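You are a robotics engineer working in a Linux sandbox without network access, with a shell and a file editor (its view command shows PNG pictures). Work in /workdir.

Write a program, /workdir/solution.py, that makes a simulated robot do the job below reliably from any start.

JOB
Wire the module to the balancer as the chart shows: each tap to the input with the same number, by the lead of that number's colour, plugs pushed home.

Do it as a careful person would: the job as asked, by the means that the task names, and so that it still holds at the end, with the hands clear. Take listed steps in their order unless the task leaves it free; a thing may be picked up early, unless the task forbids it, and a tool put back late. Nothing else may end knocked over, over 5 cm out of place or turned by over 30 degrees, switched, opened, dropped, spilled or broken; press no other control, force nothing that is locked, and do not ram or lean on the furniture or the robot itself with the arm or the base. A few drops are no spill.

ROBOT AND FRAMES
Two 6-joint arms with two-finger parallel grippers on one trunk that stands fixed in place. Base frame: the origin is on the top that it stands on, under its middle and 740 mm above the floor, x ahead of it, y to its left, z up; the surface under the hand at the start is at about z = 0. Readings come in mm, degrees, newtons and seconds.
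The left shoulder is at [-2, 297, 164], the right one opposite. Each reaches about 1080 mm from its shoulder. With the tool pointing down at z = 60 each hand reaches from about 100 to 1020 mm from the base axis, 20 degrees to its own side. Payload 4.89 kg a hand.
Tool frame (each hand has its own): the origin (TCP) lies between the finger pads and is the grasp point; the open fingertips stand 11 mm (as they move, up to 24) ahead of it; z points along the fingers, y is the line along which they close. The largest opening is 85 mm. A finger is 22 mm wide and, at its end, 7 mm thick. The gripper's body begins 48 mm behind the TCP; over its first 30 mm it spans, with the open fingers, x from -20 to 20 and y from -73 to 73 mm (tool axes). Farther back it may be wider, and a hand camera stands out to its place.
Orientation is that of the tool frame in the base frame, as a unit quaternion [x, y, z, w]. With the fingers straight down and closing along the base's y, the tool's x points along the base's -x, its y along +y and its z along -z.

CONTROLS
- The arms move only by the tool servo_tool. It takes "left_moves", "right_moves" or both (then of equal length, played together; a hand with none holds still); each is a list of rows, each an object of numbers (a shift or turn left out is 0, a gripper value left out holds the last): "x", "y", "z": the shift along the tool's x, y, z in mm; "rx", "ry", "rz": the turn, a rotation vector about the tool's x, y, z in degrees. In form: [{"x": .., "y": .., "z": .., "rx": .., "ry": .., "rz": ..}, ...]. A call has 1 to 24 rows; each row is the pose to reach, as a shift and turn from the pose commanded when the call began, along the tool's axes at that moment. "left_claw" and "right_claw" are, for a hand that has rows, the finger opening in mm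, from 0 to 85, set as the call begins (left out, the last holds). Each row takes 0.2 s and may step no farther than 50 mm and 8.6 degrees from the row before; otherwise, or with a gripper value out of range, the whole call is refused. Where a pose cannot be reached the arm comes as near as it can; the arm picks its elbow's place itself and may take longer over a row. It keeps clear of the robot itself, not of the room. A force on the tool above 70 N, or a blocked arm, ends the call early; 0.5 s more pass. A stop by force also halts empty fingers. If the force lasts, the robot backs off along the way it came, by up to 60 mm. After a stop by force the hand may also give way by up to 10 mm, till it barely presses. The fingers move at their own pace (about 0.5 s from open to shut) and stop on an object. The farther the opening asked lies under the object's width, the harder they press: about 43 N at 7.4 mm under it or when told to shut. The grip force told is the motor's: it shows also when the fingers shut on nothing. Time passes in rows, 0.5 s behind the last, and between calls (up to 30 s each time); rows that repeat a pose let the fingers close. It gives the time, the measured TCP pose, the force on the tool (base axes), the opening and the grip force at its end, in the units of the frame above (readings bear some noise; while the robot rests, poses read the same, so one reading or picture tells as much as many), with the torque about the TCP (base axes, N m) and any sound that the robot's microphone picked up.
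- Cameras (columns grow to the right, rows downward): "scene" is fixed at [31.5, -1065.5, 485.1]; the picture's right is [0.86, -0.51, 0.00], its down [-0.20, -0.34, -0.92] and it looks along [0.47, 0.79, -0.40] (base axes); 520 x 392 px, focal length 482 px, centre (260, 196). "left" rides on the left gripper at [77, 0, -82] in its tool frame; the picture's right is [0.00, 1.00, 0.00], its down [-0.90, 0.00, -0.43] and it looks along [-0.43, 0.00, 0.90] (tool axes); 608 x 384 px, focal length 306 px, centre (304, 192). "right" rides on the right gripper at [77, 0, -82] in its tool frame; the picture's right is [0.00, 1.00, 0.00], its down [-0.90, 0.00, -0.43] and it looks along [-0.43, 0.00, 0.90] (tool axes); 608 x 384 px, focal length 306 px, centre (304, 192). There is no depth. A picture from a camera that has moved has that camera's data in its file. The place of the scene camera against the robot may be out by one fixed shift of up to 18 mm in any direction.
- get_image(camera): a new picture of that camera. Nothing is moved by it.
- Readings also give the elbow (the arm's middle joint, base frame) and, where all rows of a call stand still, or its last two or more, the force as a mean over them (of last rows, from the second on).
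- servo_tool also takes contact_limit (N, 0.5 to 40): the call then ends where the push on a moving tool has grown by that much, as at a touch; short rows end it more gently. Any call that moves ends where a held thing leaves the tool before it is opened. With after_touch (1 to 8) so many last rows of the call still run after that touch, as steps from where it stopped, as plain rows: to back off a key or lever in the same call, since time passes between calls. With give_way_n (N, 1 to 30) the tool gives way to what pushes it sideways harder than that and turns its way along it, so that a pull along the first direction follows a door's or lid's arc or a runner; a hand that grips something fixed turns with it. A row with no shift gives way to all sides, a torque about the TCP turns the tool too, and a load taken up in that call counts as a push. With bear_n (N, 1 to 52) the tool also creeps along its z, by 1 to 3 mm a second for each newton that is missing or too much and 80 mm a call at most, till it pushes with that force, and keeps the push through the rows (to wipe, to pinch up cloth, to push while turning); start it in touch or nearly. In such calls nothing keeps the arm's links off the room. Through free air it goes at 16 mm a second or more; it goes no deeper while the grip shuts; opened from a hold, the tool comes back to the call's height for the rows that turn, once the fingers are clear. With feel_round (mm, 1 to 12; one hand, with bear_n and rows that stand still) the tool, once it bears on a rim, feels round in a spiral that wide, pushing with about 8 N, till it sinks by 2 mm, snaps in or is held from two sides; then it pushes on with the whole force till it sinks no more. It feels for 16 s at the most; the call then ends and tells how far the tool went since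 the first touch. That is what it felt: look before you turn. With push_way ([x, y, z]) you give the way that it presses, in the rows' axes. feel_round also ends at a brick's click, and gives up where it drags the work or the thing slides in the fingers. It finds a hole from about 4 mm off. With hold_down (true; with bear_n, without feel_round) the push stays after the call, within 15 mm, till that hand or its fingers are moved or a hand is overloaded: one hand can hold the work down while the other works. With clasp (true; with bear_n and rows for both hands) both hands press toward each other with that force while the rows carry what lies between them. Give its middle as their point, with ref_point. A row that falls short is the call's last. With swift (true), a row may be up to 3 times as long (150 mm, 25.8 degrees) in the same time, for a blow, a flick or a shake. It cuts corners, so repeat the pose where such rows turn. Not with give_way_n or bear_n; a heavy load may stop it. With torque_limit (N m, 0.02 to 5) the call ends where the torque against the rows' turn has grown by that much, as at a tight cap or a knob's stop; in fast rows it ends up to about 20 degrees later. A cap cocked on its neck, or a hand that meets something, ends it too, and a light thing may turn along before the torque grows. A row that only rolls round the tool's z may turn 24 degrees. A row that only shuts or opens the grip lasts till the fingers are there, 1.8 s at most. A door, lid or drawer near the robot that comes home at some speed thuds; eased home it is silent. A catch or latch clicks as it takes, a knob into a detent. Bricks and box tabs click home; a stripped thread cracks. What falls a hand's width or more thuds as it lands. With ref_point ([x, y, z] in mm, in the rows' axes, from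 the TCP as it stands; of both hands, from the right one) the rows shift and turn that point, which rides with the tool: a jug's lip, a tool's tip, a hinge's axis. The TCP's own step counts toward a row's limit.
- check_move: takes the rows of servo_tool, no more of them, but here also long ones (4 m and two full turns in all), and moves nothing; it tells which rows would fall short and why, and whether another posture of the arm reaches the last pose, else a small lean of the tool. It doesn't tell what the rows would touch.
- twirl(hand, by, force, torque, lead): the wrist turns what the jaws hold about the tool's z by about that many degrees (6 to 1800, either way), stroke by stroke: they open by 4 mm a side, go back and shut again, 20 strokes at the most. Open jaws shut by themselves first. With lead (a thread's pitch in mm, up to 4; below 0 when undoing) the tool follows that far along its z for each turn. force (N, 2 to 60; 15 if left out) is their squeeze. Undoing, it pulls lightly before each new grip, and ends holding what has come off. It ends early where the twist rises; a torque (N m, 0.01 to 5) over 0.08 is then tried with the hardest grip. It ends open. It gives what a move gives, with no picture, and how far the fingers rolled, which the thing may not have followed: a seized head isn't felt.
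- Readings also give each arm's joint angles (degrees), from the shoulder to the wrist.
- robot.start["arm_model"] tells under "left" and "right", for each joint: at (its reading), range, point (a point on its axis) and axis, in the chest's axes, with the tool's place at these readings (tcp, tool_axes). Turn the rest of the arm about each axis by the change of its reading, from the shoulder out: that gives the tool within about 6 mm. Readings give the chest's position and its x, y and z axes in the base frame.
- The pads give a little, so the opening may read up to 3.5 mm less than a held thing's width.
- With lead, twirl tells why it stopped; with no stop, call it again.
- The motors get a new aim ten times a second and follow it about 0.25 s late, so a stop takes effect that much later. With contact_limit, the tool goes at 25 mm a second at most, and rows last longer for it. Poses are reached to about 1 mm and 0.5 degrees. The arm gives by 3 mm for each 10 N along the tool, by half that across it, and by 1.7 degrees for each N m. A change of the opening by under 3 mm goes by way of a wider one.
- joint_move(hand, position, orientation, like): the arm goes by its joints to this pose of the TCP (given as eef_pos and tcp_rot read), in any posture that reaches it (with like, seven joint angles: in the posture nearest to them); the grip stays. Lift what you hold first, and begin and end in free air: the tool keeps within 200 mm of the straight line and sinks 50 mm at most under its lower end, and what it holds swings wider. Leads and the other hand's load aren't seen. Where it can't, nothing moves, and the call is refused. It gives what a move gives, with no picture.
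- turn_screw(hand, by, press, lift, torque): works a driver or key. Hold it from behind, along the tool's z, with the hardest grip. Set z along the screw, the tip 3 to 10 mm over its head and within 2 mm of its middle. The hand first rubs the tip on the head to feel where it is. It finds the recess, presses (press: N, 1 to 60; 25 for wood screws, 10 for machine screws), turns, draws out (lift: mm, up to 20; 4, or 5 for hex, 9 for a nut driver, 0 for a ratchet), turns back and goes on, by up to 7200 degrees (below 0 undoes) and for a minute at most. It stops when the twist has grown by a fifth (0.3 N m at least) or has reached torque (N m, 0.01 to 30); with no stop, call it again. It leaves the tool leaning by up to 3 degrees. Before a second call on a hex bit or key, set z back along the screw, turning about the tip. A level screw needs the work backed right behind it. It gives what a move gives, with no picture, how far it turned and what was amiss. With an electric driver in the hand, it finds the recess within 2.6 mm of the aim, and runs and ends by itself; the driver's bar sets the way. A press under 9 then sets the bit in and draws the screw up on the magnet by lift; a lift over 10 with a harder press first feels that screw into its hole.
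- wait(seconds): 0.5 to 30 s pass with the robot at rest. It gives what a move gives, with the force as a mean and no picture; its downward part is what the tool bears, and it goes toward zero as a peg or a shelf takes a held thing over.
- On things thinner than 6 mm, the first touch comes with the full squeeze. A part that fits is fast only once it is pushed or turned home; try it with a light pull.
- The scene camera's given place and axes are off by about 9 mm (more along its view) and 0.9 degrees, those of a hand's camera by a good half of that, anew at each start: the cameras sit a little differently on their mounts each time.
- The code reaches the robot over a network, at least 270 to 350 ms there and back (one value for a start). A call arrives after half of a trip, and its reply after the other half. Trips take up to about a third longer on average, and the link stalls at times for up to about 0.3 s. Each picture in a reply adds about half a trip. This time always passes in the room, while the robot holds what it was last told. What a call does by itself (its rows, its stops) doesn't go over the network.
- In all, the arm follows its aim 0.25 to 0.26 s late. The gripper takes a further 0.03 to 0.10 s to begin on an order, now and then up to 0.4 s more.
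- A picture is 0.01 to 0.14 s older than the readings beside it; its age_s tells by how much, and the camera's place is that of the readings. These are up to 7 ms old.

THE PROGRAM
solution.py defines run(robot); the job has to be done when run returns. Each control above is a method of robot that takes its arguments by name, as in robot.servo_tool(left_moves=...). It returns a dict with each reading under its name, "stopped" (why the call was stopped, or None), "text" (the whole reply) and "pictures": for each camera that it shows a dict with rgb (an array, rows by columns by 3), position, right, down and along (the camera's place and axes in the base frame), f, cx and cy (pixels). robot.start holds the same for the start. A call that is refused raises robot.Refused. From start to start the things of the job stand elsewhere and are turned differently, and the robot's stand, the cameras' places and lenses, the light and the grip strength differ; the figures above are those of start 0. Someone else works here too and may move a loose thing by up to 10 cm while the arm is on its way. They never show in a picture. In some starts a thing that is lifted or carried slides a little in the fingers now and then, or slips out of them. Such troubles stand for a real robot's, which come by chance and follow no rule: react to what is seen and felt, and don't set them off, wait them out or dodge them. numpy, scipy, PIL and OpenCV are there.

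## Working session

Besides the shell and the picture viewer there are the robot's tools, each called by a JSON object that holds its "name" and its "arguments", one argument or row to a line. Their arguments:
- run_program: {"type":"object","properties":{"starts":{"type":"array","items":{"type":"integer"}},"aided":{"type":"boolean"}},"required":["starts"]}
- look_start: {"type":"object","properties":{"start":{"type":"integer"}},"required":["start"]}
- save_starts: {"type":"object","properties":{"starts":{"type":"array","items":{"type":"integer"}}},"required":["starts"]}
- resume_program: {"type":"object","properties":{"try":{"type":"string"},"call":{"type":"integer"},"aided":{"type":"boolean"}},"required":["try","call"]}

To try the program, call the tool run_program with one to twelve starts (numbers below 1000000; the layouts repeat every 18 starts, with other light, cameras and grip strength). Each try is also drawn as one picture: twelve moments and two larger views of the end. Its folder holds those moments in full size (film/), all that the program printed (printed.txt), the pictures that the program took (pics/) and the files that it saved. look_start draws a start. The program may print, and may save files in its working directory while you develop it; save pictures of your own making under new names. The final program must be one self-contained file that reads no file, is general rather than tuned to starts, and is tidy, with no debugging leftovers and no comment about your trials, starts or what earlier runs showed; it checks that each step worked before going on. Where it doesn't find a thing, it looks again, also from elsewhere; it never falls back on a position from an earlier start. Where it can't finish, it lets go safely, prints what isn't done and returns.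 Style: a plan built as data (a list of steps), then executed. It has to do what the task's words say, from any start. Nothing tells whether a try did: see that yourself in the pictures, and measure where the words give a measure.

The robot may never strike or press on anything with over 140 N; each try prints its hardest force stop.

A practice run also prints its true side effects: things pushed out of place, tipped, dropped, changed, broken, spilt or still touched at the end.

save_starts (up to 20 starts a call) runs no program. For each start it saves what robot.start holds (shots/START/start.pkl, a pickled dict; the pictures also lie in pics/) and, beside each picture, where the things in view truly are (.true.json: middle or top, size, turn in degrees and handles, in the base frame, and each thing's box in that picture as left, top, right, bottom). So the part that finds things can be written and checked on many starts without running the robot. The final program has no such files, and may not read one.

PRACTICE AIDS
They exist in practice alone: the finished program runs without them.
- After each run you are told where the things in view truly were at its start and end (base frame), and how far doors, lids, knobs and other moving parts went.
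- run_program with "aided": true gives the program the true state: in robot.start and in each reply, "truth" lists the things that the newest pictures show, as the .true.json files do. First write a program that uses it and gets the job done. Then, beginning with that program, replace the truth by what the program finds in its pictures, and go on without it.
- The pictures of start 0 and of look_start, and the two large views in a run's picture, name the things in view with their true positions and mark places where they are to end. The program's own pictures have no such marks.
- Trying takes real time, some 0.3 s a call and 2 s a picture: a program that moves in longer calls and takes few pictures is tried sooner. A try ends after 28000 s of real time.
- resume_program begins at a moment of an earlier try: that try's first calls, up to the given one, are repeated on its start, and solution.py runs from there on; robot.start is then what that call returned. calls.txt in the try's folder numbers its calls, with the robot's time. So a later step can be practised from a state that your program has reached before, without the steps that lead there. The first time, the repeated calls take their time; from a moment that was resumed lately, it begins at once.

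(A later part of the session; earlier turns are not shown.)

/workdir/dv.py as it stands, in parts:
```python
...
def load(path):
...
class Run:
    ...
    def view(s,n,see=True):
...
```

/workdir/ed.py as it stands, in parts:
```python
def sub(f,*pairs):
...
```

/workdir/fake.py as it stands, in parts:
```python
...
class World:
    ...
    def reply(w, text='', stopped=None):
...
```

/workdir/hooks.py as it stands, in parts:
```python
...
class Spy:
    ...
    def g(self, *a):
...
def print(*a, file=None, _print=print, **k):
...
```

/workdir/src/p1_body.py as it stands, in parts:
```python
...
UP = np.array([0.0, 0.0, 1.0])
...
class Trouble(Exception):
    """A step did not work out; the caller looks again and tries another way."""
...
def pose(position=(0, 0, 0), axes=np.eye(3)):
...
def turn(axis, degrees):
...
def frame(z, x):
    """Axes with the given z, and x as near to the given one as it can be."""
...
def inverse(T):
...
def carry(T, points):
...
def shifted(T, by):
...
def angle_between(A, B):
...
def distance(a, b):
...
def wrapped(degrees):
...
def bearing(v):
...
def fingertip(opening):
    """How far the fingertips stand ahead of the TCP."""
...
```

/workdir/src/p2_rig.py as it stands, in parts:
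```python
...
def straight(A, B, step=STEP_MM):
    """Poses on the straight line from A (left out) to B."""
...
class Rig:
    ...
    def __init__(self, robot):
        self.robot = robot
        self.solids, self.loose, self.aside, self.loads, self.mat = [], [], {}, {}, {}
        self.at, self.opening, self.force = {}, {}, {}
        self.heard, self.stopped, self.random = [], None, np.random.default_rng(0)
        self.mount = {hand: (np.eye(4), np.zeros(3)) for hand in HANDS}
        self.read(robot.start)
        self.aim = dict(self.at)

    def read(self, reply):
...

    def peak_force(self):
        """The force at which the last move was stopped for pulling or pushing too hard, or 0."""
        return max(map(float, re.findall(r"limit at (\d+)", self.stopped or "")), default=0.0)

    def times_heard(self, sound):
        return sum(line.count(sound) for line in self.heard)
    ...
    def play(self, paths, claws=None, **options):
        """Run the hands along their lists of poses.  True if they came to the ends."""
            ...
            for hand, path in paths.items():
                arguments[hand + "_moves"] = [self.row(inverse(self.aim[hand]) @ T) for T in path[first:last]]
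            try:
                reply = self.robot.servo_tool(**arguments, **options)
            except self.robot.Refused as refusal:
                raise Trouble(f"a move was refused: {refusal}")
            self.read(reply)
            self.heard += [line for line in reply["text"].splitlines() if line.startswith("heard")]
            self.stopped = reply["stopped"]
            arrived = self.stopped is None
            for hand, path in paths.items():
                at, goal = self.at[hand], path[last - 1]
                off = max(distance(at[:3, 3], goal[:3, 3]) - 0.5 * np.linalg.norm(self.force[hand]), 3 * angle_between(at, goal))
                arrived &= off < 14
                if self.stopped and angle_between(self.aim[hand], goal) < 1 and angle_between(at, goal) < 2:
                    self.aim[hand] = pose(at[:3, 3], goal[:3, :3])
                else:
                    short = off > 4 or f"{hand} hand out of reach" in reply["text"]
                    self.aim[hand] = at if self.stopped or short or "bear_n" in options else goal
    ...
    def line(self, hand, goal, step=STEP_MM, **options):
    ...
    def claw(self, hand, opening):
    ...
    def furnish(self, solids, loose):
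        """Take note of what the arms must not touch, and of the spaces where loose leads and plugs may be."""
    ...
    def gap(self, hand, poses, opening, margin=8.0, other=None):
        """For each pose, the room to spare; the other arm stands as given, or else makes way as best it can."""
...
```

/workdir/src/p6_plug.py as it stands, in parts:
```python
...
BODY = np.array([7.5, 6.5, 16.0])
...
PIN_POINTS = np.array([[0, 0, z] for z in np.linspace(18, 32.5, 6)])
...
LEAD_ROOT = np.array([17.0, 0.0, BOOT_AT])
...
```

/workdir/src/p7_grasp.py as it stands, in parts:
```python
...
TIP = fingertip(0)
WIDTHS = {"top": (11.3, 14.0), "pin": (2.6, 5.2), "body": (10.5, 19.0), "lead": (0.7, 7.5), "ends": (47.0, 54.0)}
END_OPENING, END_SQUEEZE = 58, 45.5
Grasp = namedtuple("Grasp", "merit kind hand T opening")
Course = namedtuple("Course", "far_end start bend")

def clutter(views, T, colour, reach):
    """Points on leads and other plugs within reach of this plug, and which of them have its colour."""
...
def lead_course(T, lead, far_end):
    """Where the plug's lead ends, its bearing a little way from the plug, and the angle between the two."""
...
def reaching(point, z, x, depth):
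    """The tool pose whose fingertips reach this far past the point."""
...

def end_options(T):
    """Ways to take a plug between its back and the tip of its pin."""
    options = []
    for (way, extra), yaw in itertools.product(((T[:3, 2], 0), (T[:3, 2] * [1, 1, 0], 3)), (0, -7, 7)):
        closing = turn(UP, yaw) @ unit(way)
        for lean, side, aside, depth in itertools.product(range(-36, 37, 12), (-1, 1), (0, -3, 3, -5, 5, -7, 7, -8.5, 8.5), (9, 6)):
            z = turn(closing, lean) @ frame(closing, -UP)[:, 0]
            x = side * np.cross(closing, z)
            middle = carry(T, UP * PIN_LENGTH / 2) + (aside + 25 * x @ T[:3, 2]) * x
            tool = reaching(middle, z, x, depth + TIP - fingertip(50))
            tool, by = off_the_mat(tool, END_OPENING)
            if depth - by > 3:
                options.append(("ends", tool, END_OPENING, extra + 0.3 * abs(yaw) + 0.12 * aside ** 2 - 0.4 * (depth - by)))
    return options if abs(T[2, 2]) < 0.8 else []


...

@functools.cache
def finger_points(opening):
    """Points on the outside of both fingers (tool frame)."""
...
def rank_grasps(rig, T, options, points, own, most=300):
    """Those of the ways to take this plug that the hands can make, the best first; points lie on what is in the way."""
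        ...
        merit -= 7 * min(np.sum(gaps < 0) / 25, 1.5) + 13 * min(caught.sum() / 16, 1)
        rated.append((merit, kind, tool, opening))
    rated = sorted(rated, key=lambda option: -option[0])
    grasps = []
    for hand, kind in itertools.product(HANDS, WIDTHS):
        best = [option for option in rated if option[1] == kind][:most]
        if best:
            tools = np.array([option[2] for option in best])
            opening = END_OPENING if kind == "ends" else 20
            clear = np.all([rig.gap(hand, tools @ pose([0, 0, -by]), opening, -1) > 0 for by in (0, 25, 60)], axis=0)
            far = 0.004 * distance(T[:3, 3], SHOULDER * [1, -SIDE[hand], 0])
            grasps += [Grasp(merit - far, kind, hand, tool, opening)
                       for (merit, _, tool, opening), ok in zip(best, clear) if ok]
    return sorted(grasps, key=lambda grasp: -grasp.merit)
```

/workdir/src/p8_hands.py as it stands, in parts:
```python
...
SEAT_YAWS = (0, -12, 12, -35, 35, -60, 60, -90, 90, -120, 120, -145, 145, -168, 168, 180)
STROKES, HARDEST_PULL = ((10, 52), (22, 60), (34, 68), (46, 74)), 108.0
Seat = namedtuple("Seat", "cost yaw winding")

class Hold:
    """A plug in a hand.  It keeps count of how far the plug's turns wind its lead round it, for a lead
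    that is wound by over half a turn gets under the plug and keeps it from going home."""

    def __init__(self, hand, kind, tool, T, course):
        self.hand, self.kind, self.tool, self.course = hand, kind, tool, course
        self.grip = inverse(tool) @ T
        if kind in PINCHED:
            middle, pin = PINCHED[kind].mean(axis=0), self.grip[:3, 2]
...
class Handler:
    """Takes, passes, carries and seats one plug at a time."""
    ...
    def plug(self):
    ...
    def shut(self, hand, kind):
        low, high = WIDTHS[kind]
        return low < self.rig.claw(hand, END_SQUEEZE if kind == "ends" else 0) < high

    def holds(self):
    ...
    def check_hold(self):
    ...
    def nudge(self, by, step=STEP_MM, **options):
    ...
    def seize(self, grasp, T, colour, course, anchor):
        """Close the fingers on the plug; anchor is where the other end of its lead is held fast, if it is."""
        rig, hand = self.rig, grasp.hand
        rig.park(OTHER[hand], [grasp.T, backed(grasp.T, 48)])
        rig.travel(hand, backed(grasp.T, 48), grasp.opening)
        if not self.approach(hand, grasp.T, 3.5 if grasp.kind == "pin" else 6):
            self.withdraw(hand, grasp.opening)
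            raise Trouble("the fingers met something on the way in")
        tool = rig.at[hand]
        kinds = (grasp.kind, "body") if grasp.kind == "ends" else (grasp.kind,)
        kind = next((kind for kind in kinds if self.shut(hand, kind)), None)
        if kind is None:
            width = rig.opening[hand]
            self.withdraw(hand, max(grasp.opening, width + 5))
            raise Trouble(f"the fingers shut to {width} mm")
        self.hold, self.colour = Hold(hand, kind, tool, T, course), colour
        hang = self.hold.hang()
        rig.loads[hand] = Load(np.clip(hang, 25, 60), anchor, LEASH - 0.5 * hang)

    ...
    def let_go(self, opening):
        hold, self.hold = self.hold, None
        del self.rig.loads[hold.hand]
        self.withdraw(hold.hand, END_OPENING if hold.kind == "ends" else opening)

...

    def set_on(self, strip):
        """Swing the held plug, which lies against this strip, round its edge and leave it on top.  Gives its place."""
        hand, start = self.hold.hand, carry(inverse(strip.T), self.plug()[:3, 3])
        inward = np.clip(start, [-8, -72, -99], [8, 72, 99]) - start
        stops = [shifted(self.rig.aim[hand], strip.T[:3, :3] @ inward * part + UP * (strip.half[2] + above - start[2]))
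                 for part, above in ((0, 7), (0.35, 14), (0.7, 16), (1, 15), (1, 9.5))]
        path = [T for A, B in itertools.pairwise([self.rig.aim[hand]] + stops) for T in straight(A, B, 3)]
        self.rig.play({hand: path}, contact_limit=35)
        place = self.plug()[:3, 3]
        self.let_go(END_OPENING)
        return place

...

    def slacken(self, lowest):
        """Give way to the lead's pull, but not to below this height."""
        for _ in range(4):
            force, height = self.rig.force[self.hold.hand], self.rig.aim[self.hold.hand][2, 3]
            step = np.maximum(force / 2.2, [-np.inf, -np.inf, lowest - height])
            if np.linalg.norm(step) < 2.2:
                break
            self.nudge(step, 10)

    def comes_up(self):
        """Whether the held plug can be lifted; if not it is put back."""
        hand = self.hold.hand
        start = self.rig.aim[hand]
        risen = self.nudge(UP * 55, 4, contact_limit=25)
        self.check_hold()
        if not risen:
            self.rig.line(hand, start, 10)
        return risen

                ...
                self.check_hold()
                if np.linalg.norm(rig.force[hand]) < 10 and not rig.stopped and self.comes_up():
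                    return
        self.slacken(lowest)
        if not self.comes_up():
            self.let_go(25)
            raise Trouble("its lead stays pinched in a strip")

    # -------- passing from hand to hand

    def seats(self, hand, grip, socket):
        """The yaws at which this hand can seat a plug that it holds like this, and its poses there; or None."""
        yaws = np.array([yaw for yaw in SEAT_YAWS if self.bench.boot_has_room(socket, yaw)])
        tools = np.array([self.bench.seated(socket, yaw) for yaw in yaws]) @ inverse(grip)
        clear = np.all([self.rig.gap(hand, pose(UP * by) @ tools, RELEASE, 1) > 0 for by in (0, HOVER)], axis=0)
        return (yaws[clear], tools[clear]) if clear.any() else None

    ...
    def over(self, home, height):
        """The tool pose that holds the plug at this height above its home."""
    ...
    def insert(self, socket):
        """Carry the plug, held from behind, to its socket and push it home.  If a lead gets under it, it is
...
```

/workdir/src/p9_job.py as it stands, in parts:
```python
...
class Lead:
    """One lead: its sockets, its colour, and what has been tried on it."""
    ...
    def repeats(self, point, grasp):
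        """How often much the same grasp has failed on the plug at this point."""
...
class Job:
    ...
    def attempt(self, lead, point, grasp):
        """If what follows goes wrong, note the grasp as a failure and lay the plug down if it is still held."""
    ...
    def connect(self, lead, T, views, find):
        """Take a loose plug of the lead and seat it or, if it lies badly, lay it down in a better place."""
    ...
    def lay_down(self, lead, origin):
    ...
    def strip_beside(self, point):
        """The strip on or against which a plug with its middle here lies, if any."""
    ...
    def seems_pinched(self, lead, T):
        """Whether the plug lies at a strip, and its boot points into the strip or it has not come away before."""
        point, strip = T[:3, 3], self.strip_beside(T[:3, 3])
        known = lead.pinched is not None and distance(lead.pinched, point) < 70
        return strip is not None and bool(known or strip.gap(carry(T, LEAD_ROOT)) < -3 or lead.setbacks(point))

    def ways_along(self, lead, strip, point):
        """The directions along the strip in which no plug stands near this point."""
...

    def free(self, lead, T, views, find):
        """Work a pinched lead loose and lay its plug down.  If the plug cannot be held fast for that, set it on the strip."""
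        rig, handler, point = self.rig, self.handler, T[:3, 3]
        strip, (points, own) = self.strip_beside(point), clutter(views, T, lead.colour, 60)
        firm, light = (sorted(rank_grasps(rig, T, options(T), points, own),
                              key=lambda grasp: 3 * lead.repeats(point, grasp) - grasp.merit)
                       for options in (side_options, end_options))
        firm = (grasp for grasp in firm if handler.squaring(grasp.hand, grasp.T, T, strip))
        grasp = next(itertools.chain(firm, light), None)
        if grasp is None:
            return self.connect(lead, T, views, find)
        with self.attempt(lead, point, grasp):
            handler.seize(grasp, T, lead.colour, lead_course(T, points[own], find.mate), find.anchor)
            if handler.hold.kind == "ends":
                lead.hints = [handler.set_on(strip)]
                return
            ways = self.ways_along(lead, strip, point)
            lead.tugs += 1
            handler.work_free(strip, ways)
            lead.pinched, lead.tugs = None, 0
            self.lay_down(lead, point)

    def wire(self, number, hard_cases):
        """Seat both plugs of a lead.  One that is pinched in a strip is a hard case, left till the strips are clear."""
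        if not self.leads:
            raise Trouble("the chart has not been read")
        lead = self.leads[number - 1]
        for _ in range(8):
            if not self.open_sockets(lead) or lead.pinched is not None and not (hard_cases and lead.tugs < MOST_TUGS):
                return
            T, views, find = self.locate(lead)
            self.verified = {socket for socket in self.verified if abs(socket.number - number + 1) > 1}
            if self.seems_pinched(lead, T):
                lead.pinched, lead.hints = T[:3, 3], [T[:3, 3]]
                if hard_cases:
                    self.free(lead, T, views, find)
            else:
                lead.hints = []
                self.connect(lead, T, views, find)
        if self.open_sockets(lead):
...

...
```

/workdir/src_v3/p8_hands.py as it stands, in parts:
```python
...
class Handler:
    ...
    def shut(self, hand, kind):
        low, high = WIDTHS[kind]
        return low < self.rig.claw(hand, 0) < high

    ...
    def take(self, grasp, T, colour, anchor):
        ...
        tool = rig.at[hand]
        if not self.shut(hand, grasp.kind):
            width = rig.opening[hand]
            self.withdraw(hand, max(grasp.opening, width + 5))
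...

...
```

```bash
cd /workdir && for s in 8 12; do echo "== $s"; python3 lg.py 024_start$s | grep -v "PRINT\|!! free\|^[0-9#]* study\|^[0-9#]* free\|^[0-9#]* connect" | cut -c1-160; done; cat cw.py
```

```text
== 8
43#29 locate ===== black [module, balancer] stuck None pinched None 
57#39 fit black [16, 17, 18] [516 317 15] q 0.7 lead 0.01 pin z 0.05 boot z -0.24 root -1.49 
60#41 fit black [16, 17, 18, 19] [516 317 16] q 0.73 lead 0.02 pin z 0.05 boot z -0.19 root -1.38 
65#43 fit black [16, 17, 18, 19, 20] [516 317 16] q 0.77 lead 0.04 pin z 0.07 boot z -0.08 root -1.86 
65#43 seize lead left merit -8.12 open 13 slant 0.0 wound -4 -11 anchor [259 300 40] 
77#48 lift 
78#49 . l [486 315 52] F [0.8, 1.8, -1.3] w 2.5 row 3: LIMIT 
78#49 !! lift : the plug does not come up 
78#49 put_down [346 299 3.] 
80#50 . l [486 315 51] F [1.6, 0.3, -1.5] w 2.5 row 1: LIMIT 
80#50 !! put_down : the left hand was stopped on its way 
80#50 !! connect : the plug does not come up 
80#50 give_up 
83#52 locate ===== black [module, balancer] stuck None pinched None 
98#63 fit black [23, 24, 25] [259 300 39] q 0.77 lead 0.15 pin z -1.0 boot z 0.03 root 7.93 
98#63 seize top left merit 4.35 open 23 slant 2.08 wound 34 -39  
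108#68 lift 
110#69 insert module, 0) 
136#75 held black top [26, 27] q 0.85 tip [1.1 1.4 -1.6] deg 1.89 
140#76 . r [129 48 183] F [0.5, 0.2, 0.0] w 85 right hand out of reach, approached as far as the arm can: row 4 (row 4: the arm would meet the robots body; shor
147#79 . l [434 115 155] F [0.4, -0.2, 0.8] w 13 row 5: LIMIT 
148#80 gauge True 1.02 
155#83 . l [425 115 137] F [0.9, 0.6, 0.2] w 13 heard: snap row 8: LIMIT 
155#83 pushed -0.1 snap 1 F 0.2 boot 127 winding 59 view 
157#85 locate ===== black [balancer] stuck None pinched None 
176#96 fit black [30, 31, 32] [516 316 21] q 0.64 lead 0.06 pin z -0.34 boot z -0.16 root -1.79 
176#96 seize ends left merit -12 open 58 slant 19 wound -73 -13 anchor [424 116 116] 
190#102 set_on 
193#103 . l [512 303 46] F [1.0, 1.3, 0.8] w 50 row 12: LIMIT 
196#105 locate ===== black [balancer] stuck None pinched [516 316 21] 
211#116 fit black [35, 36, 37] [507 314 40] q 0.66 lead 0.06 pin z -0.68 boot z -0.72 root 1.55 
211#116 seize body left merit 19 open 25 slant 7.52 wound -106 -6 anchor [424 116 116] 
225#122 ways [array([0., 1., 0.]), array([-0., -1., -0.])] local [28 35 28] 
225#122 work_free [array([0., 1., 0.]), array([-0., -1., -0.])] 13 
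228#123 . l [511 310 77] F [0.2, -0.6, 0.0] w 13 row 11: LIMIT 
230#124 comes up False 
234#128 slack from [2.3 -1.1 19] to [0.5 -0.1 4.3] at [513 314 63] w 13 view 38 
241#130 comes up True 
241#130 put_down [338 307 3.] 
254#132 . l [342 308 41] F [0.3, 0.0, -0.9] w 13 row 14: LIMIT 
257#134 locate ===== black [balancer] stuck None pinched None 
274#146 fit black [41, 42, 43] [339 316 6.] q 0.84 lead 0.06 pin z 0.01 boot z -0.15 root 69 
274#146 seize pin left merit 0.44 open 17 slant 12 wound -8 -15 anchor [424 116 116] 
286#152 lift 
289#153 hand_over 
296#154 receive [294 239 139] 
300#157 held black pin [44, 45] q 0.66 tip [1.1 -0.7 1.5] deg 10 
313#165 . l [324 274 143] F [-0.1, 0.1, 0.5] w 21 left hand out of reach, approached as far as the arm can: row 1 (row 1: the arm would meet the other arm; shor
313#165 insert balancer, 0) 
331#171 held black top [46, 47] q 0.6 tip [1.1 0.5 0.1] deg 1.96 
337#173 . r [264 106 106] F [0.2, -0.2, 1.0] w 13 row 5: LIMIT 
338#174 gauge True 0.85 
344#177 . r [272 109 88] F [0.5, -0.3, 1.8] w 13 heard: snap row 8: LIMIT 
344#177 pushed 0.1 snap 1 F 1.8 boot 0 winding -3 view 
347#179 RESULT black [] 
347#179 find_module_again 
350#181 label 48 [-0.1 1. 0.] 
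362#186 . l [274 106 110] F [0.2, -0.7, 2.2] w 0.0 row 10: LIMIT 
364#187 press balancer, 0) 0.34 
373#191 . l [424 115 155] F [-0.3, -0.1, 2.2] w 0.0 row 10: LIMIT 
374#192 press module, 0) 0.34 
384#197 cpu 37 MB 217 
== 12
44#30 locate ===== green [module, balancer] stuck None pinched None 
57#40 fit green [16, 17, 18] [446 -0.8 15] q 0.88 lead 0.02 pin z -0.07 boot z 0.25 root -3.7 
60#42 fit green [16, 17, 18, 19] [446 -0.6 15] q 0.91 lead 0.06 pin z -0.07 boot z 0.3 root -3.3 
60#42 seize ends right merit -9.71 open 58 slant 36 wound -21 -148  
74#46 set_on 
79#47 . r [478 -0.2 46] F [-1.1, 0.7, 0.7] w 44 row 18: the held thing left the tool 
81#49 locate ===== green [module, balancer] stuck None pinched [446 -0.6 15] 
96#60 fit green [22, 23, 24] [448 2.2 23] q 0.83 lead 0.05 pin z 0.07 boot z -0.03 root -0.71 
96#60 seize ends left merit -5.96 open 58 slant 12 wound -22 -179  
110#65 set_on 
114#66 . l [477 -3. 49] F [-0.7, 0.4, -0.5] w 45 row 16: the held thing left the tool 
116#68 locate ===== green [module, balancer] stuck None pinched [448 2.2 23] 
134#79 fit green [27, 28, 29] [469 20 5.4] q 0.86 lead 0.08 pin z 0.01 boot z 0.02 root 35 
134#79 seize ends left merit -2.16 open 58 slant 12 wound 47 -119  
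146#82 . l [461 12 45] F [0.1, -0.3, 2.4] w 58 row 1: LIMIT 
149#84 !! seize : the fingers met something on the way in 
149#84 locate ===== green [module, balancer] stuck None pinched [469 20 5.4] 
171#96 fit green [32, 33, 34] [212 56 5.4] q 0.84 lead 0.07 pin z 0.02 boot z -0.02 root 53 
171#96 seize pin left merit 2.98 open 17 slant 0.0 wound -42 -51  
191#105 lift 
193#106 hand_over 
206#107 receive [292 80 184] 
210#110 held green pin [35, 36] q 0.81 tip [0.2 0.8 0.7] deg 4.1 
222#116 insert balancer, 5) 
237#123 held green top [37, 38] q 0.31 tip [1.1 0.2 0.2] deg 1.62 
243#125 . r [263 153 106] F [-0.2, 0.6, 1.4] w 12 row 6: LIMIT 
244#126 gauge True 0.93 
252#130 . r [273 153 88] F [0.8, 0.1, 0.9] w 12 heard: snap row 8: LIMIT 
252#130 pushed 0.1 snap 1 F 0.9 boot 0 winding 33 view 
254#132 locate ===== green [module] stuck None pinched [469 20 5.4] 
273#143 fit green [41, 42, 43] [419 22 5.9] q 0.79 lead 0.05 pin z 0.04 boot z 0.07 root 29 
273#143 seize body left merit -7.21 open 25 slant 4.17 wound -43 -110 anchor [274 153 71] 
289#150 lift 
291#151 put_down [378 -32 3.] 
310#155 locate ===== green [module] stuck None pinched [469 20 5.4] 
317#160 module True [1.8 0. 0.5] 
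327#167 fit green [46, 47, 48] [386 -15 5.8] q 0.85 lead 0.07 pin z 0.01 boot z -0.0 root 56 
327#167 seize lead right merit -5.99 open 19 slant 0.0 wound -54 -124 anchor [274 153 71] 
340#174 lift 
342#175 put_down [334 -64 3.] 
354#177 . r [324 -41 38] F [0.4, -0.1, 0.1] w 2.5 row 14: LIMIT 
357#179 locate ===== green [module] stuck None pinched [469 20 5.4] 
372#190 fit green [51, 52, 53] [306 -48 14] q 0.87 lead 0.07 pin z 0.61 boot z -0.79 root 13 
372#190 seize pin left merit -0.59 open 17 slant 43 wound 119 -173 anchor [274 153 71] 
386#196 lift 
388#197 hand_over 
404#198 receive [368 -39 137] 
407#201 held green pin [54, 55] q 0.81 tip [-0.6 -0.1 -0.1] deg 5.92 
419#209 insert module, 5) 
445#217 held green top [56, 57] q 0.76 tip [0.1 -0.7 -0.3] deg 4.53 
452#219 . r [465 136 148] F [-0.7, 0.6, 0.5] w 13 row 7: LIMIT 
453#220 gauge True -1.44 
462#226 . r [455 135 130] F [0.2, 0.0, 1.4] w 13 heard: snap row 8: LIMIT 
462#226 pushed 0.2 snap 1 F 1.4 boot -171 winding 14 view 
465#228 RESULT green [] 
465#228 find_module_again 
471#232 label 58 [0. 0. 0.] 
479#236 . l [273 152 110] F [-0.1, -0.1, 1.4] w 0.0 row 10: LIMIT 
480#237 press balancer, 5) 0.71 
490#242 . l [459 133 155] F [-0.8, -0.3, 0.9] w 0.0 row 10: LIMIT 
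491#243 press module, 5) 0.81 
500#248 cpu 49 MB 241 
"""cw.py COLS MM run:x,y,z:n,n,n ...  crops round a point"""
import sys
from dv import *
ims=[];lab=[]
for a in sys.argv[3:]:
    name,p,ns=a.split(':'); name=name if '_' in name else open('cur').read().strip()+'_start'+name
    r=Run(name); p=np.array([float(x) for x in p.split(',')])
    for n in ns.split(','):
        v=r.view(int(n),False); ims.append(crop(v,v.rgb,p,float(sys.argv[2]),260)[0]); lab.append(f"{name} v{n}")
sheet(ims,'v/a.png',int(sys.argv[1]),1,lab)
```

```bash
cd /workdir && cat vs.py; python3 vs.py 024_start3 3 0.7 51 52 54 57 64 74
```

```text
import sys
from dv import *
r=Run(sys.argv[1]); ns=[int(a) for a in sys.argv[4:]]
V=[r.view(n,False) for n in ns]
sheet([v.rgb for v in V],'v/a.png',int(sys.argv[2]),float(sys.argv[3]),[f'{v.n} {v.hand} t{v.t:.0f} {v.tag}' for v in V])
```

View /workdir/v/a.png

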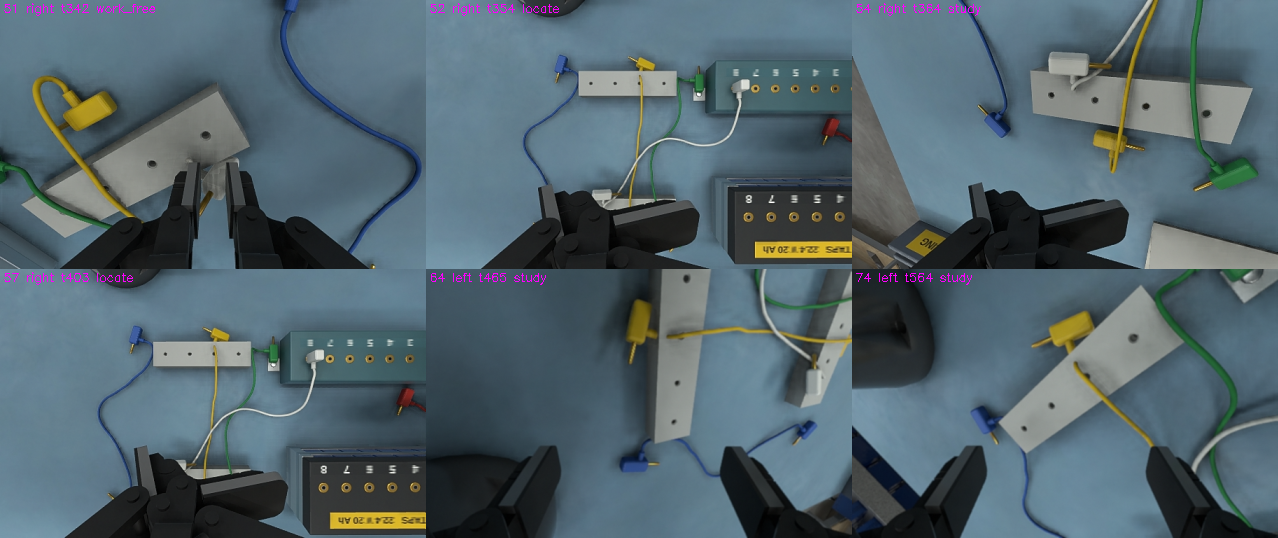

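```bash
cd /workdir; python3 vs.py 024_start9 3 0.7 53 56 57 61 62 66
```

```text
(no output)
```

View /workdir/v/a.png

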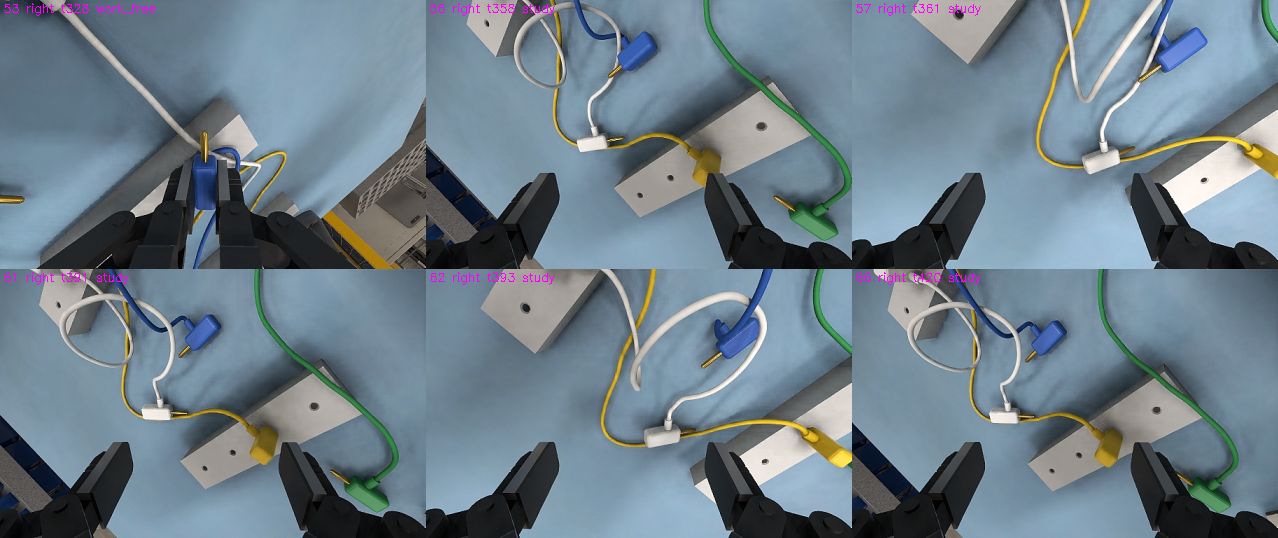

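```bash
cd /workdir && python3 - <<'E'
import re
from ed import sub
p='/workdir/src/p7_grasp.py'; s=open(p).read()
a=s.index('def end_options(T):'); b=s.index('@functools.cache\ndef finger_points')
s=s[:a]+'''def face_options(T, kind, axis, places, least):
    """Ways to close on the two faces across this axis of a plug's body, covering at least so much of them.

    The places are those of the fingertips: how far aside of the body's middle, and how far past it."""
    closing, width, options = T[:3, axis], 2 * BODY[axis], []
    cells = (np.indices((12, 12, 1)).reshape(3, -1).T - 5.5) / 6
    face = carry(T, np.insert(cells[:, :2], axis, 0, axis=1) * BODY)
    for lean, side, (aside, depth) in itertools.product(range(-48, 49, 12), (-1, 1), places):
        z = turn(closing, lean) @ frame(closing, -UP)[:, 0]
        x = side * np.cross(closing, z)
        tool = reaching(T[:3, 3] + aside * x, z, x, depth + TIP - fingertip(width))
        local = carry(inverse(tool), face)
        cover = np.mean((np.abs(local[:, 0]) < 11) & (local[:, 2] < fingertip(width)))
        if cover > least:
            off_root = abs(carry(inverse(tool) @ T, LEAD_ROOT)[0]) * (kind == "sides")
            options.append((kind, tool, OPENINGS[kind], 0.4 * off_root - 25 * cover))
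    return options


def end_options(T):
    """Ways to take a plug's body by its two ends, with one finger above its pin or beside it."""
    places = [(aside, -2.3) for aside in (0, -4, 4, -7, 7)] + list(itertools.product((-14, 14), (3, 7)))
    return face_options(T, "ends", 2, places, 0.2)


def side_options(T):
    """Ways to take a plug's body deep between the fingers by its narrow sides."""
    return face_options(T, "sides", 1, list(itertools.product((0, -4, 4), range(4, 17, 2))), 0.52)


'''+s[b:]
open(p,'w').write(s)
sub('src/p7_grasp.py',('''WIDTHS = {"top": (11.3, 14.0), "pin": (2.6, 5.2), "body": (10.5, 19.0), "lead": (0.7, 7.5), "ends": (47.0, 54.0)}
END_OPENING, END_SQUEEZE = 58, 45.5
''','''WIDTHS = {"top": (11.3, 14.0), "pin": (2.6, 5.2), "body": (10.5, 19.0), "lead": (0.7, 7.5),
          "ends": (29.0, 36.0), "sides": (11.3, 13.8)}
OPENINGS = {"ends": 40, "sides": 22}
'''),('''            opening = END_OPENING if kind == "ends" else 20
''','''            opening = OPENINGS.get(kind, 20)
'''))
p='/workdir/src/p8_hands.py'; s=open(p).read()
a=s.index('    def set_on(self, strip):'); b=s.index('    def slacken(self, lowest):')
s=s[:a]+'''    def feasible(self, hand, path, opening):
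        """The first poses of the path, as far as the hand can follow it and back away from there."""
        gaps = [self.rig.gap(hand, np.array(path) @ pose([0, 0, -by]), opening, -1) for by in (0, 50)]
        return path[:np.cumprod(np.minimum(*gaps) > 0).sum()]

    def mounting(self, hand, tool, T, strip):
        """Poses that swing a plug, held at T, round the root of its lead and onto the strip; and the degrees left over."""
        root, boot = carry(T, LEAD_ROOT), T[:3, 0]
        goal = carry(strip.T, np.clip(carry(inverse(strip.T), root), [-16, -80, 7.5], [16, 80, 99]))
        angle, axis = max(np.degrees(np.arccos(-boot[2])) - 15, 0), np.cross(boot, -UP)
        path = swing(tool, root, [pose(goal, turn(axis, part * angle)) for part in (0.35, 1)])
        path = [tool] + self.feasible(hand, path, OPENINGS["ends"])
        return path, angle - angle_between(tool, path[-1])

    def squaring(self, hand, tool, T, strip):
        """Poses that swing a hand which holds a plug at T till its fingers close along the strip, or None."""
        root, closing, along = carry(T, LEAD_ROOT), tool[:3, 1], strip.T[:3, 1]
        goal, level = np.maximum(root + UP, [-np.inf, -np.inf, 20]), turn(np.cross(UP, closing), np.degrees(np.arcsin(closing[2])))
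        off = wrapped(2 * (bearing(along) - bearing(closing))) / 2
        for spare, half_turn in itertools.product((0, 25), (0, 180)):
            by = off - np.sign(off) * half_turn
            path = swing(tool, root, [pose(goal, level), pose(goal, turn(UP, by - np.clip(by, -spare, spare)) @ level)])
            ends = [shifted(path[-1], way * 30 * along + UP * 8) for way in (-1, 1)]
            if abs(by) < 130 and len(self.feasible(hand, path + ends, 14)) == len(path) + 2:
                return path
        return None

'''+s[b:]
a=s.index('    def comes_up(self):'); b=s.index('    # -------- passing from hand to hand')
s=s[:a]+'''    def comes_up(self, limit):
        """Whether the held plug can be lifted with less than this force; if not it is put back."""
        hand = self.hold.hand
        start = self.rig.aim[hand]
        risen = self.nudge(UP * 50, 2.2, contact_limit=limit)
        self.check_hold()
        if not risen:
            self.rig.line(hand, start, 10)
        return risen

    def set_on(self, strip):
        """Leave the held plug, whose lead is pinched in this strip, on top of it.  Gives its place."""
        hand = self.hold.hand
        self.rig.play({hand: self.mounting(hand, self.rig.aim[hand], self.plug(), strip)[0]}, contact_limit=20)
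        place = self.plug()[:3, 3]
        self.let_go(25)
        return place

    def work_free(self, strip, ways):
        """Draw a lead that is pinched in this strip out of it, by pulling its plug along the strip; slowly at first."""
        rig, hand = self.rig, self.hold.hand
        rig.play({hand: self.squaring(hand, rig.aim[hand], self.plug(), strip) or [rig.aim[hand]]}, contact_limit=25)
        lowest = rig.aim[hand][2, 3]
        for way, (slope, step) in itertools.product(ways, STROKES):
            self.check_hold()
            self.slacken(lowest)
            if abs(way @ rig.aim[hand][:3, 1]) < 0.7 or rig.peak_force > HARDEST_PULL:
                break
            goal = shifted(rig.aim[hand], STROKE_LENGTH * turn(np.cross(way, UP), slope) @ way)
            rig.play({hand: self.feasible(hand, straight(rig.aim[hand], goal, step), 14) or [rig.aim[hand]]})
            if self.holds() and np.linalg.norm(rig.force[hand]) < 10 and not rig.stopped and self.comes_up(15):
                return
        self.slacken(lowest)
        self.let_go(25)
        raise Trouble("its lead stays pinched in a strip")

'''+s[b:]
open(p,'w').write(s)
sub('src/p8_hands.py',('STROKES, HARDEST_PULL = ((10, 52), (22, 60), (34, 68), (46, 74)), 108.0','STROKES, STROKE_LENGTH, HARDEST_PULL = ((14, 4), (22, 4), (14, 7), (26, 7), (20, 10)), 68.0, 115.0'),
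('self.rig.claw(hand, END_SQUEEZE if kind == "ends" else 0)','self.rig.claw(hand, 0)'),
('''3.5 if grasp.kind == "pin" else 6):''','''{"pin": 3.5, "sides": 3.0}.get(grasp.kind, 6)):'''),
('''        kinds = (grasp.kind, "body") if grasp.kind == "ends" else (grasp.kind,)
        kind = next((kind for kind in kinds if self.shut(hand, kind)), None)
        if kind is None:
''','''        if not self.shut(hand, grasp.kind):
'''),('Hold(hand, kind, tool, T, course), colour','Hold(hand, grasp.kind, tool, T, course), colour'),
('END_OPENING if hold.kind == "ends" else opening','max(opening, OPENINGS.get(hold.kind, 0))'),
('''class Hold:''','''def swing(tool, root, stops):
    """Poses of a tool that carries the point root through these stops, and turns about it as they are turned."""
    return [T @ pose(-root) @ tool for A, B in itertools.pairwise([pose(root)] + stops) for T in straight(A, B, 3)]


class Hold:'''))
sub('src/p2_rig.py',('''    def peak_force(self):
        """The force at which the last move was stopped for pulling or pushing too hard, or 0."""
        return max(map(float, re.findall(r"limit at (\\d+)", self.stopped or "")), default=0.0)

''',''),("""            self.stopped = reply["stopped"]
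""","""            self.stopped = reply["stopped"]
            self.peak_force = max([self.peak_force, *map(float, re.findall(r"limit at (\\d+)", self.stopped or ""))])
"""),("self.heard, self.stopped, self.random = [], None, np.random.default_rng(0)","self.heard, self.stopped, self.peak_force, self.random = [], None, 0.0, np.random.default_rng(0)"))
sub('src/p8_hands.py',("        lowest = rig.aim[hand][2, 3]\n        for way","        lowest, rig.peak_force = rig.aim[hand][2, 3], 0.0\n        for way"))
p='/workdir/src/p9_job.py'; s=open(p).read()
a=s.index('    def free(self, lead, T, views, find):'); b=s.index('    def wire(self, number, hard_cases):')
s=s[:a]+'''    def freeing_grasp(self, lead, T, strip, points, own):
        """A grasp that is firm enough to pull the plug along the strip, or else one to set it on the strip, or None."""
        handler, rated = self.handler, []
        for grasp in rank_grasps(self.rig, T, side_options(T), points, own, 60):
            if handler.squaring(grasp.hand, grasp.T, T, strip):
                rated.append((grasp.merit + 12, grasp))
        for grasp in rank_grasps(self.rig, T, end_options(T), points, own, 60):
            rated.append((grasp.merit - 0.25 * handler.mounting(grasp.hand, grasp.T, T, strip)[1], grasp))
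        return max(rated, key=lambda option: option[0] - 5 * lead.repeats(T[:3, 3], option[1]), default=(0, None))[1]

    def free(self, lead, T, views, find):
        """Work a pinched lead loose and lay its plug down, or take the plug one step toward that."""
        handler, point = self.handler, T[:3, 3]
        strip, (points, own) = self.strip_beside(point), clutter(views, T, lead.colour, 60)
        grasp = self.freeing_grasp(lead, T, strip, points, own)
        if grasp is None:
            return self.connect(lead, T, views, find)
        with self.attempt(lead, point, grasp):
            handler.seize(grasp, T, lead.colour, lead_course(T, points[own], find.mate), find.anchor)
            if not handler.comes_up(7):
                if grasp.kind == "ends":
                    lead.failures.append((point, grasp.T))
                    lead.hints = [handler.set_on(strip)]
                    return
                ways = self.ways_along(lead, strip, point)
                lead.tugs += 1
                handler.work_free(strip, ways)
            lead.pinched, lead.tugs = None, 0
            self.lay_down(lead, point)

'''+s[b:]
open(p,'w').write(s)
sub('src/p9_job.py',("distance(lead.pinched, point) < 70","distance(lead.pinched, point) < 35"),("LEAD_ROOT)) < -3 or","LEAD_ROOT)) < 1 or"))
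E
cat > t33.py <<'E'
from dv import *
import time,sys
S=pickle.load(open('snags.pkl','rb'))
if len(S)<15:
  for name,k in (('024_start2',[21,26,46]),('024_start5',[22,52,84]),('024_start9',[23,28,33]),('024_start3',[21,54,74]),('024_start8',[30,35]),('024_start1',[45])):
    r=Run(name)
    for n in k:
        f=[f for f in r.fits if f['what']=='fit' and f['views'][0]==n][-1]; V=[r.view(m) for m in f['views']]
        S.append((name,f['colour'],f['T'],*clutter(V,f['T'],f['colour'],60),dict(r.b.rows),f['views']))
  pickle.dump(S,open('snags.pkl','wb'))
for name,colour,T,points,own,rows,ns in S:
    r=Run(name); r.b.rows=rows; r.b.furnish(); rig=r.rig; t=time.time()
    job=Job.__new__(Job); job.rig,job.bench=rig,r.b; H=job.handler=Handler(rig,r.b)
    strip=job.strip_beside(T[:3,3]); g=job.freeing_grasp(Lead(0,colour),T,strip,points,own); L=inverse(strip.T)@T
    print(name[1:],colour,ns[0],np.round(L[:3,3]),'boot %.1f pin %.1f'%(T[2,0],T[2,2]),end=' ')
    if g:
        c=carry(inverse(g.T)@T,[0,0,0]); path,left=H.mounting(g.hand,g.T,T,strip) if g.kind=='ends' else (H.squaring(g.hand,g.T,T,strip),0)
        body=np.mgrid[-1:1.1:0.25,-1:1.1:0.25,-1:1.1:1].reshape(3,-1).T*BODY; body=np.vstack([body,PIN_POINTS])
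        P=[S_@inverse(g.T)@T for S_ in path]; E=inverse(strip.T)@P[-1]
        print(g.kind,g.hand[0],round(g.merit),'z',np.round(g.T[:3,2],1),'at %.0f %.0f'%(c[0],c[2]),'left %.0f'%left,'body gap %.1f'%min(min(strip.gap(carry(p,body)).min(),carry(p,body)[:,2].min()) for p in P),'end',np.round(E[:3,3]),'%.1f'%E[2,0],'%.1f'%path[-1][1,1],'%.1fs'%(time.time()-t))
    else: print('none')
E
python3 t33.py
```

```text
17_start1 green 14 [-34.   6.   3.] boot 0.3 pin -0.4 none
17_start37 green 14 [-35.   6.   3.] boot 0.2 pin -0.4 none
17_start2 yellow 14 [-32.   9.  -2.] boot 0.3 pin 0.1 ends r 10 z [-0.4 -0.1 -0.9] at -14 16 left 38 body gap -0.6 end [-30.  10.  17.] -0.6 1.0 0.5s
17_start38 yellow 14 [-33.   9.  -2.] boot 0.3 pin 0.1 ends r 10 z [-0.4 -0.2 -0.9] at -14 16 left 37 body gap 0.1 end [-30.  10.  17.] -0.6 1.0 0.5s
17_start3 white 14 [-30. -47.  -2.] boot 0.4 pin 0.1 ends r -3 z [ 0.4  0.1 -0.9] at -4 25 left 0 body gap -1.1 end [-21. -47.  24.] -1.0 1.0 1.1s
17_start3 yellow 40 [-34.  31.  -1.] boot 0.2 pin 0.3 ends r -3 z [-0.1 -0.3 -1. ] at -14 20 left 17 body gap -2.6 end [-24.  30.  21.] -0.9 1.0 0.5s
17_start21 white 14 [-31. -47.  -2.] boot 0.4 pin 0.1 ends r -4 z [ 0.4  0.1 -0.9] at -4 25 left 0 body gap -0.8 end [-20. -47.  24.] -1.0 1.0 0.8s
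17_start21 yellow 40 [-34.  31.  -1.] boot 0.2 pin 0.3 ends r -11 z [-0.1 -0.3 -1. ] at -14 20 left 8 body gap -2.8 end [-22.  29.  22.] -0.9 1.0 0.4s
17_start5 white 15 [-32. -33.  -1.] boot 0.2 pin 0.1 ends l -9 z [ 0.2 -0.1 -1. ] at 14 20 left 16 body gap -0.4 end [-24. -34.  22.] -0.9 -1.0 0.6s
17_start23 white 14 [-32. -33.  -1.] boot 0.2 pin 0.1 ends l -8 z [ 0.2 -0.1 -1. ] at 14 20 left 17 body gap -0.2 end [-24. -34.  22.] -0.9 -1.0 0.6s
17_start9 blue 14 [ 30. -46.  -1.] boot 0.3 pin -0.1 ends r -4 z [-0.6  0.1 -0.8] at -0 25 left 23 body gap -0.6 end [ 23. -46.  21.] -0.8 1.0 0.7s
17_start45 blue 14 [ 30. -46.   0.] boot 0.3 pin -0.1 ends r -4 z [-0.6  0.1 -0.8] at 0 25 left 22 body gap -0.5 end [ 23. -46.  21.] -0.8 1.0 0.7s
15_start8 black 155 [36. 38.  8.] boot -0.0 pin -0.3 ends l 11 z [-0.2  0.3 -0.9] at 14 16 left 8 body gap 1.8 end [21. 40. 24.] -0.9 1.0 0.9s
15_start12 green 145 [-32.  79.   3.] boot 1.0 pin -0.0 ends r -3 z [-0.6  0.2 -0.8] at 4 25 left 128 body gap -7.9 end [-20.  72.   7.] 0.8 -0.9 0.6s
24_start2 yellow 21 [-33.   9.   0.] boot 0.1 pin -0.1 ends r 11 z [-0.4  0.  -0.9] at -14 16 left 31 body gap 0.1 end [-27.  10.  20.] -0.7 1.0 0.3s
24_start2 yellow 26 [-32.   9.   1.] boot 0.1 pin -0.2 ends r 12 z [-0.2  0.2 -1. ] at -14 16 left 15 body gap -0.5 end [-22.  11.  23.] -0.9 1.0 0.3s
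24_start2 yellow 46 [-32.   8.   3.] boot 0.2 pin -0.4 ends r 9 z [-0.3  0.3 -0.9] at -14 20 left 23 body gap -0.7 end [-23.   9.  23.] -0.8 1.0 0.5s
24_start5 white 22 [-33. -31.   0.] boot 0.2 pin 0.3 ends r -18 z [ 0.1 -0.4 -0.9] at -7 25 left -0 body gap -0.9 end [-21. -33.  23.] -1.0 1.0 0.4s
24_start5 white 52 [-33. -31.   0.] boot 0.1 pin 0.4 ends r -19 z [ 0.1 -0.4 -0.9] at -7 25 left -0 body gap -1.5 end [-21. -34.  23.] -1.0 1.0 0.3s
24_start5 white 84 [-33. -31.   8.] boot -0.2 pin 0.4 ends r -14 z [-0.3 -0.4 -0.9] at -14 16 left -0 body gap -1.8 end [-21. -34.  24.] -1.0 1.0 0.8s
24_start9 blue 23 [ 32. -44.  13.] boot -0.3 pin -0.2 ends r 11 z [-0.4  0.2 -0.9] at 0 25 left -0 body gap 2.4 end [ 18. -44.  24.] -1.0 1.0 0.9s
24_start9 blue 28 [ 18. -39.  23.] boot -0.8 pin 0.1 sides r 13 z [-0.6 -0.2 -0.8] at -4 20 left 0 body gap 1.4 end [ 25. -53.  28.] -1.0 1.0 1.1s
24_start9 blue 33 [ 17. -39.  23.] boot -0.9 pin 0.1 sides r 14 z [-0.5 -0.1 -0.9] at -4 18 left 0 body gap 0.7 end [ 27. -51.  26.] -1.0 1.0 1.4s
24_start3 white 21 [-27. -47.  16.] boot -0.7 pin 0.2 sides l 15 z [ 0.7 -0.  -0.7] at -4 16 left 0 body gap -2.2 end [-27. -38.  22.] -1.0 -1.0 2.8s
24_start3 white 54 [-30. -42.  21.] boot -0.4 pin -0.3 ends r 11 z [-0.  -0.3 -0.9] at -14 16 left -0 body gap 1.7 end [-17. -45.  29.] -1.0 1.0 1.2s
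24_start3 yellow 74 [-34.  32.  -0.] boot 0.3 pin 0.3 ends r 10 z [-0.1 -0.3 -1. ] at -14 20 left 15 body gap -2.7 end [-24.  30.  21.] -0.9 1.0 0.3s
24_start8 black 30 [37. 38.  9.] boot -0.2 pin -0.3 ends r 0 z [-0.1  0.4 -0.9] at 4 25 left 7 body gap 1.0 end [22. 41. 24.] -0.9 1.0 1.0s
24_start8 black 35 [28. 35. 28.] boot -0.7 pin -0.7 sides l 23 z [-0.2  0.1 -1. ] at -0 10 left 0 body gap 4.7 end [28. 35. 29.] -0.7 -0.9 2.2s
24_start1 green 45 [-36.   1.   6.] boot 0.2 pin -0.5 ends r -17 z [ 0.5 -0.5 -0.7] at 0 25 left 73 body gap 1.8 end [-34.   1.  11.] -0.0 0.9 0.4s
```

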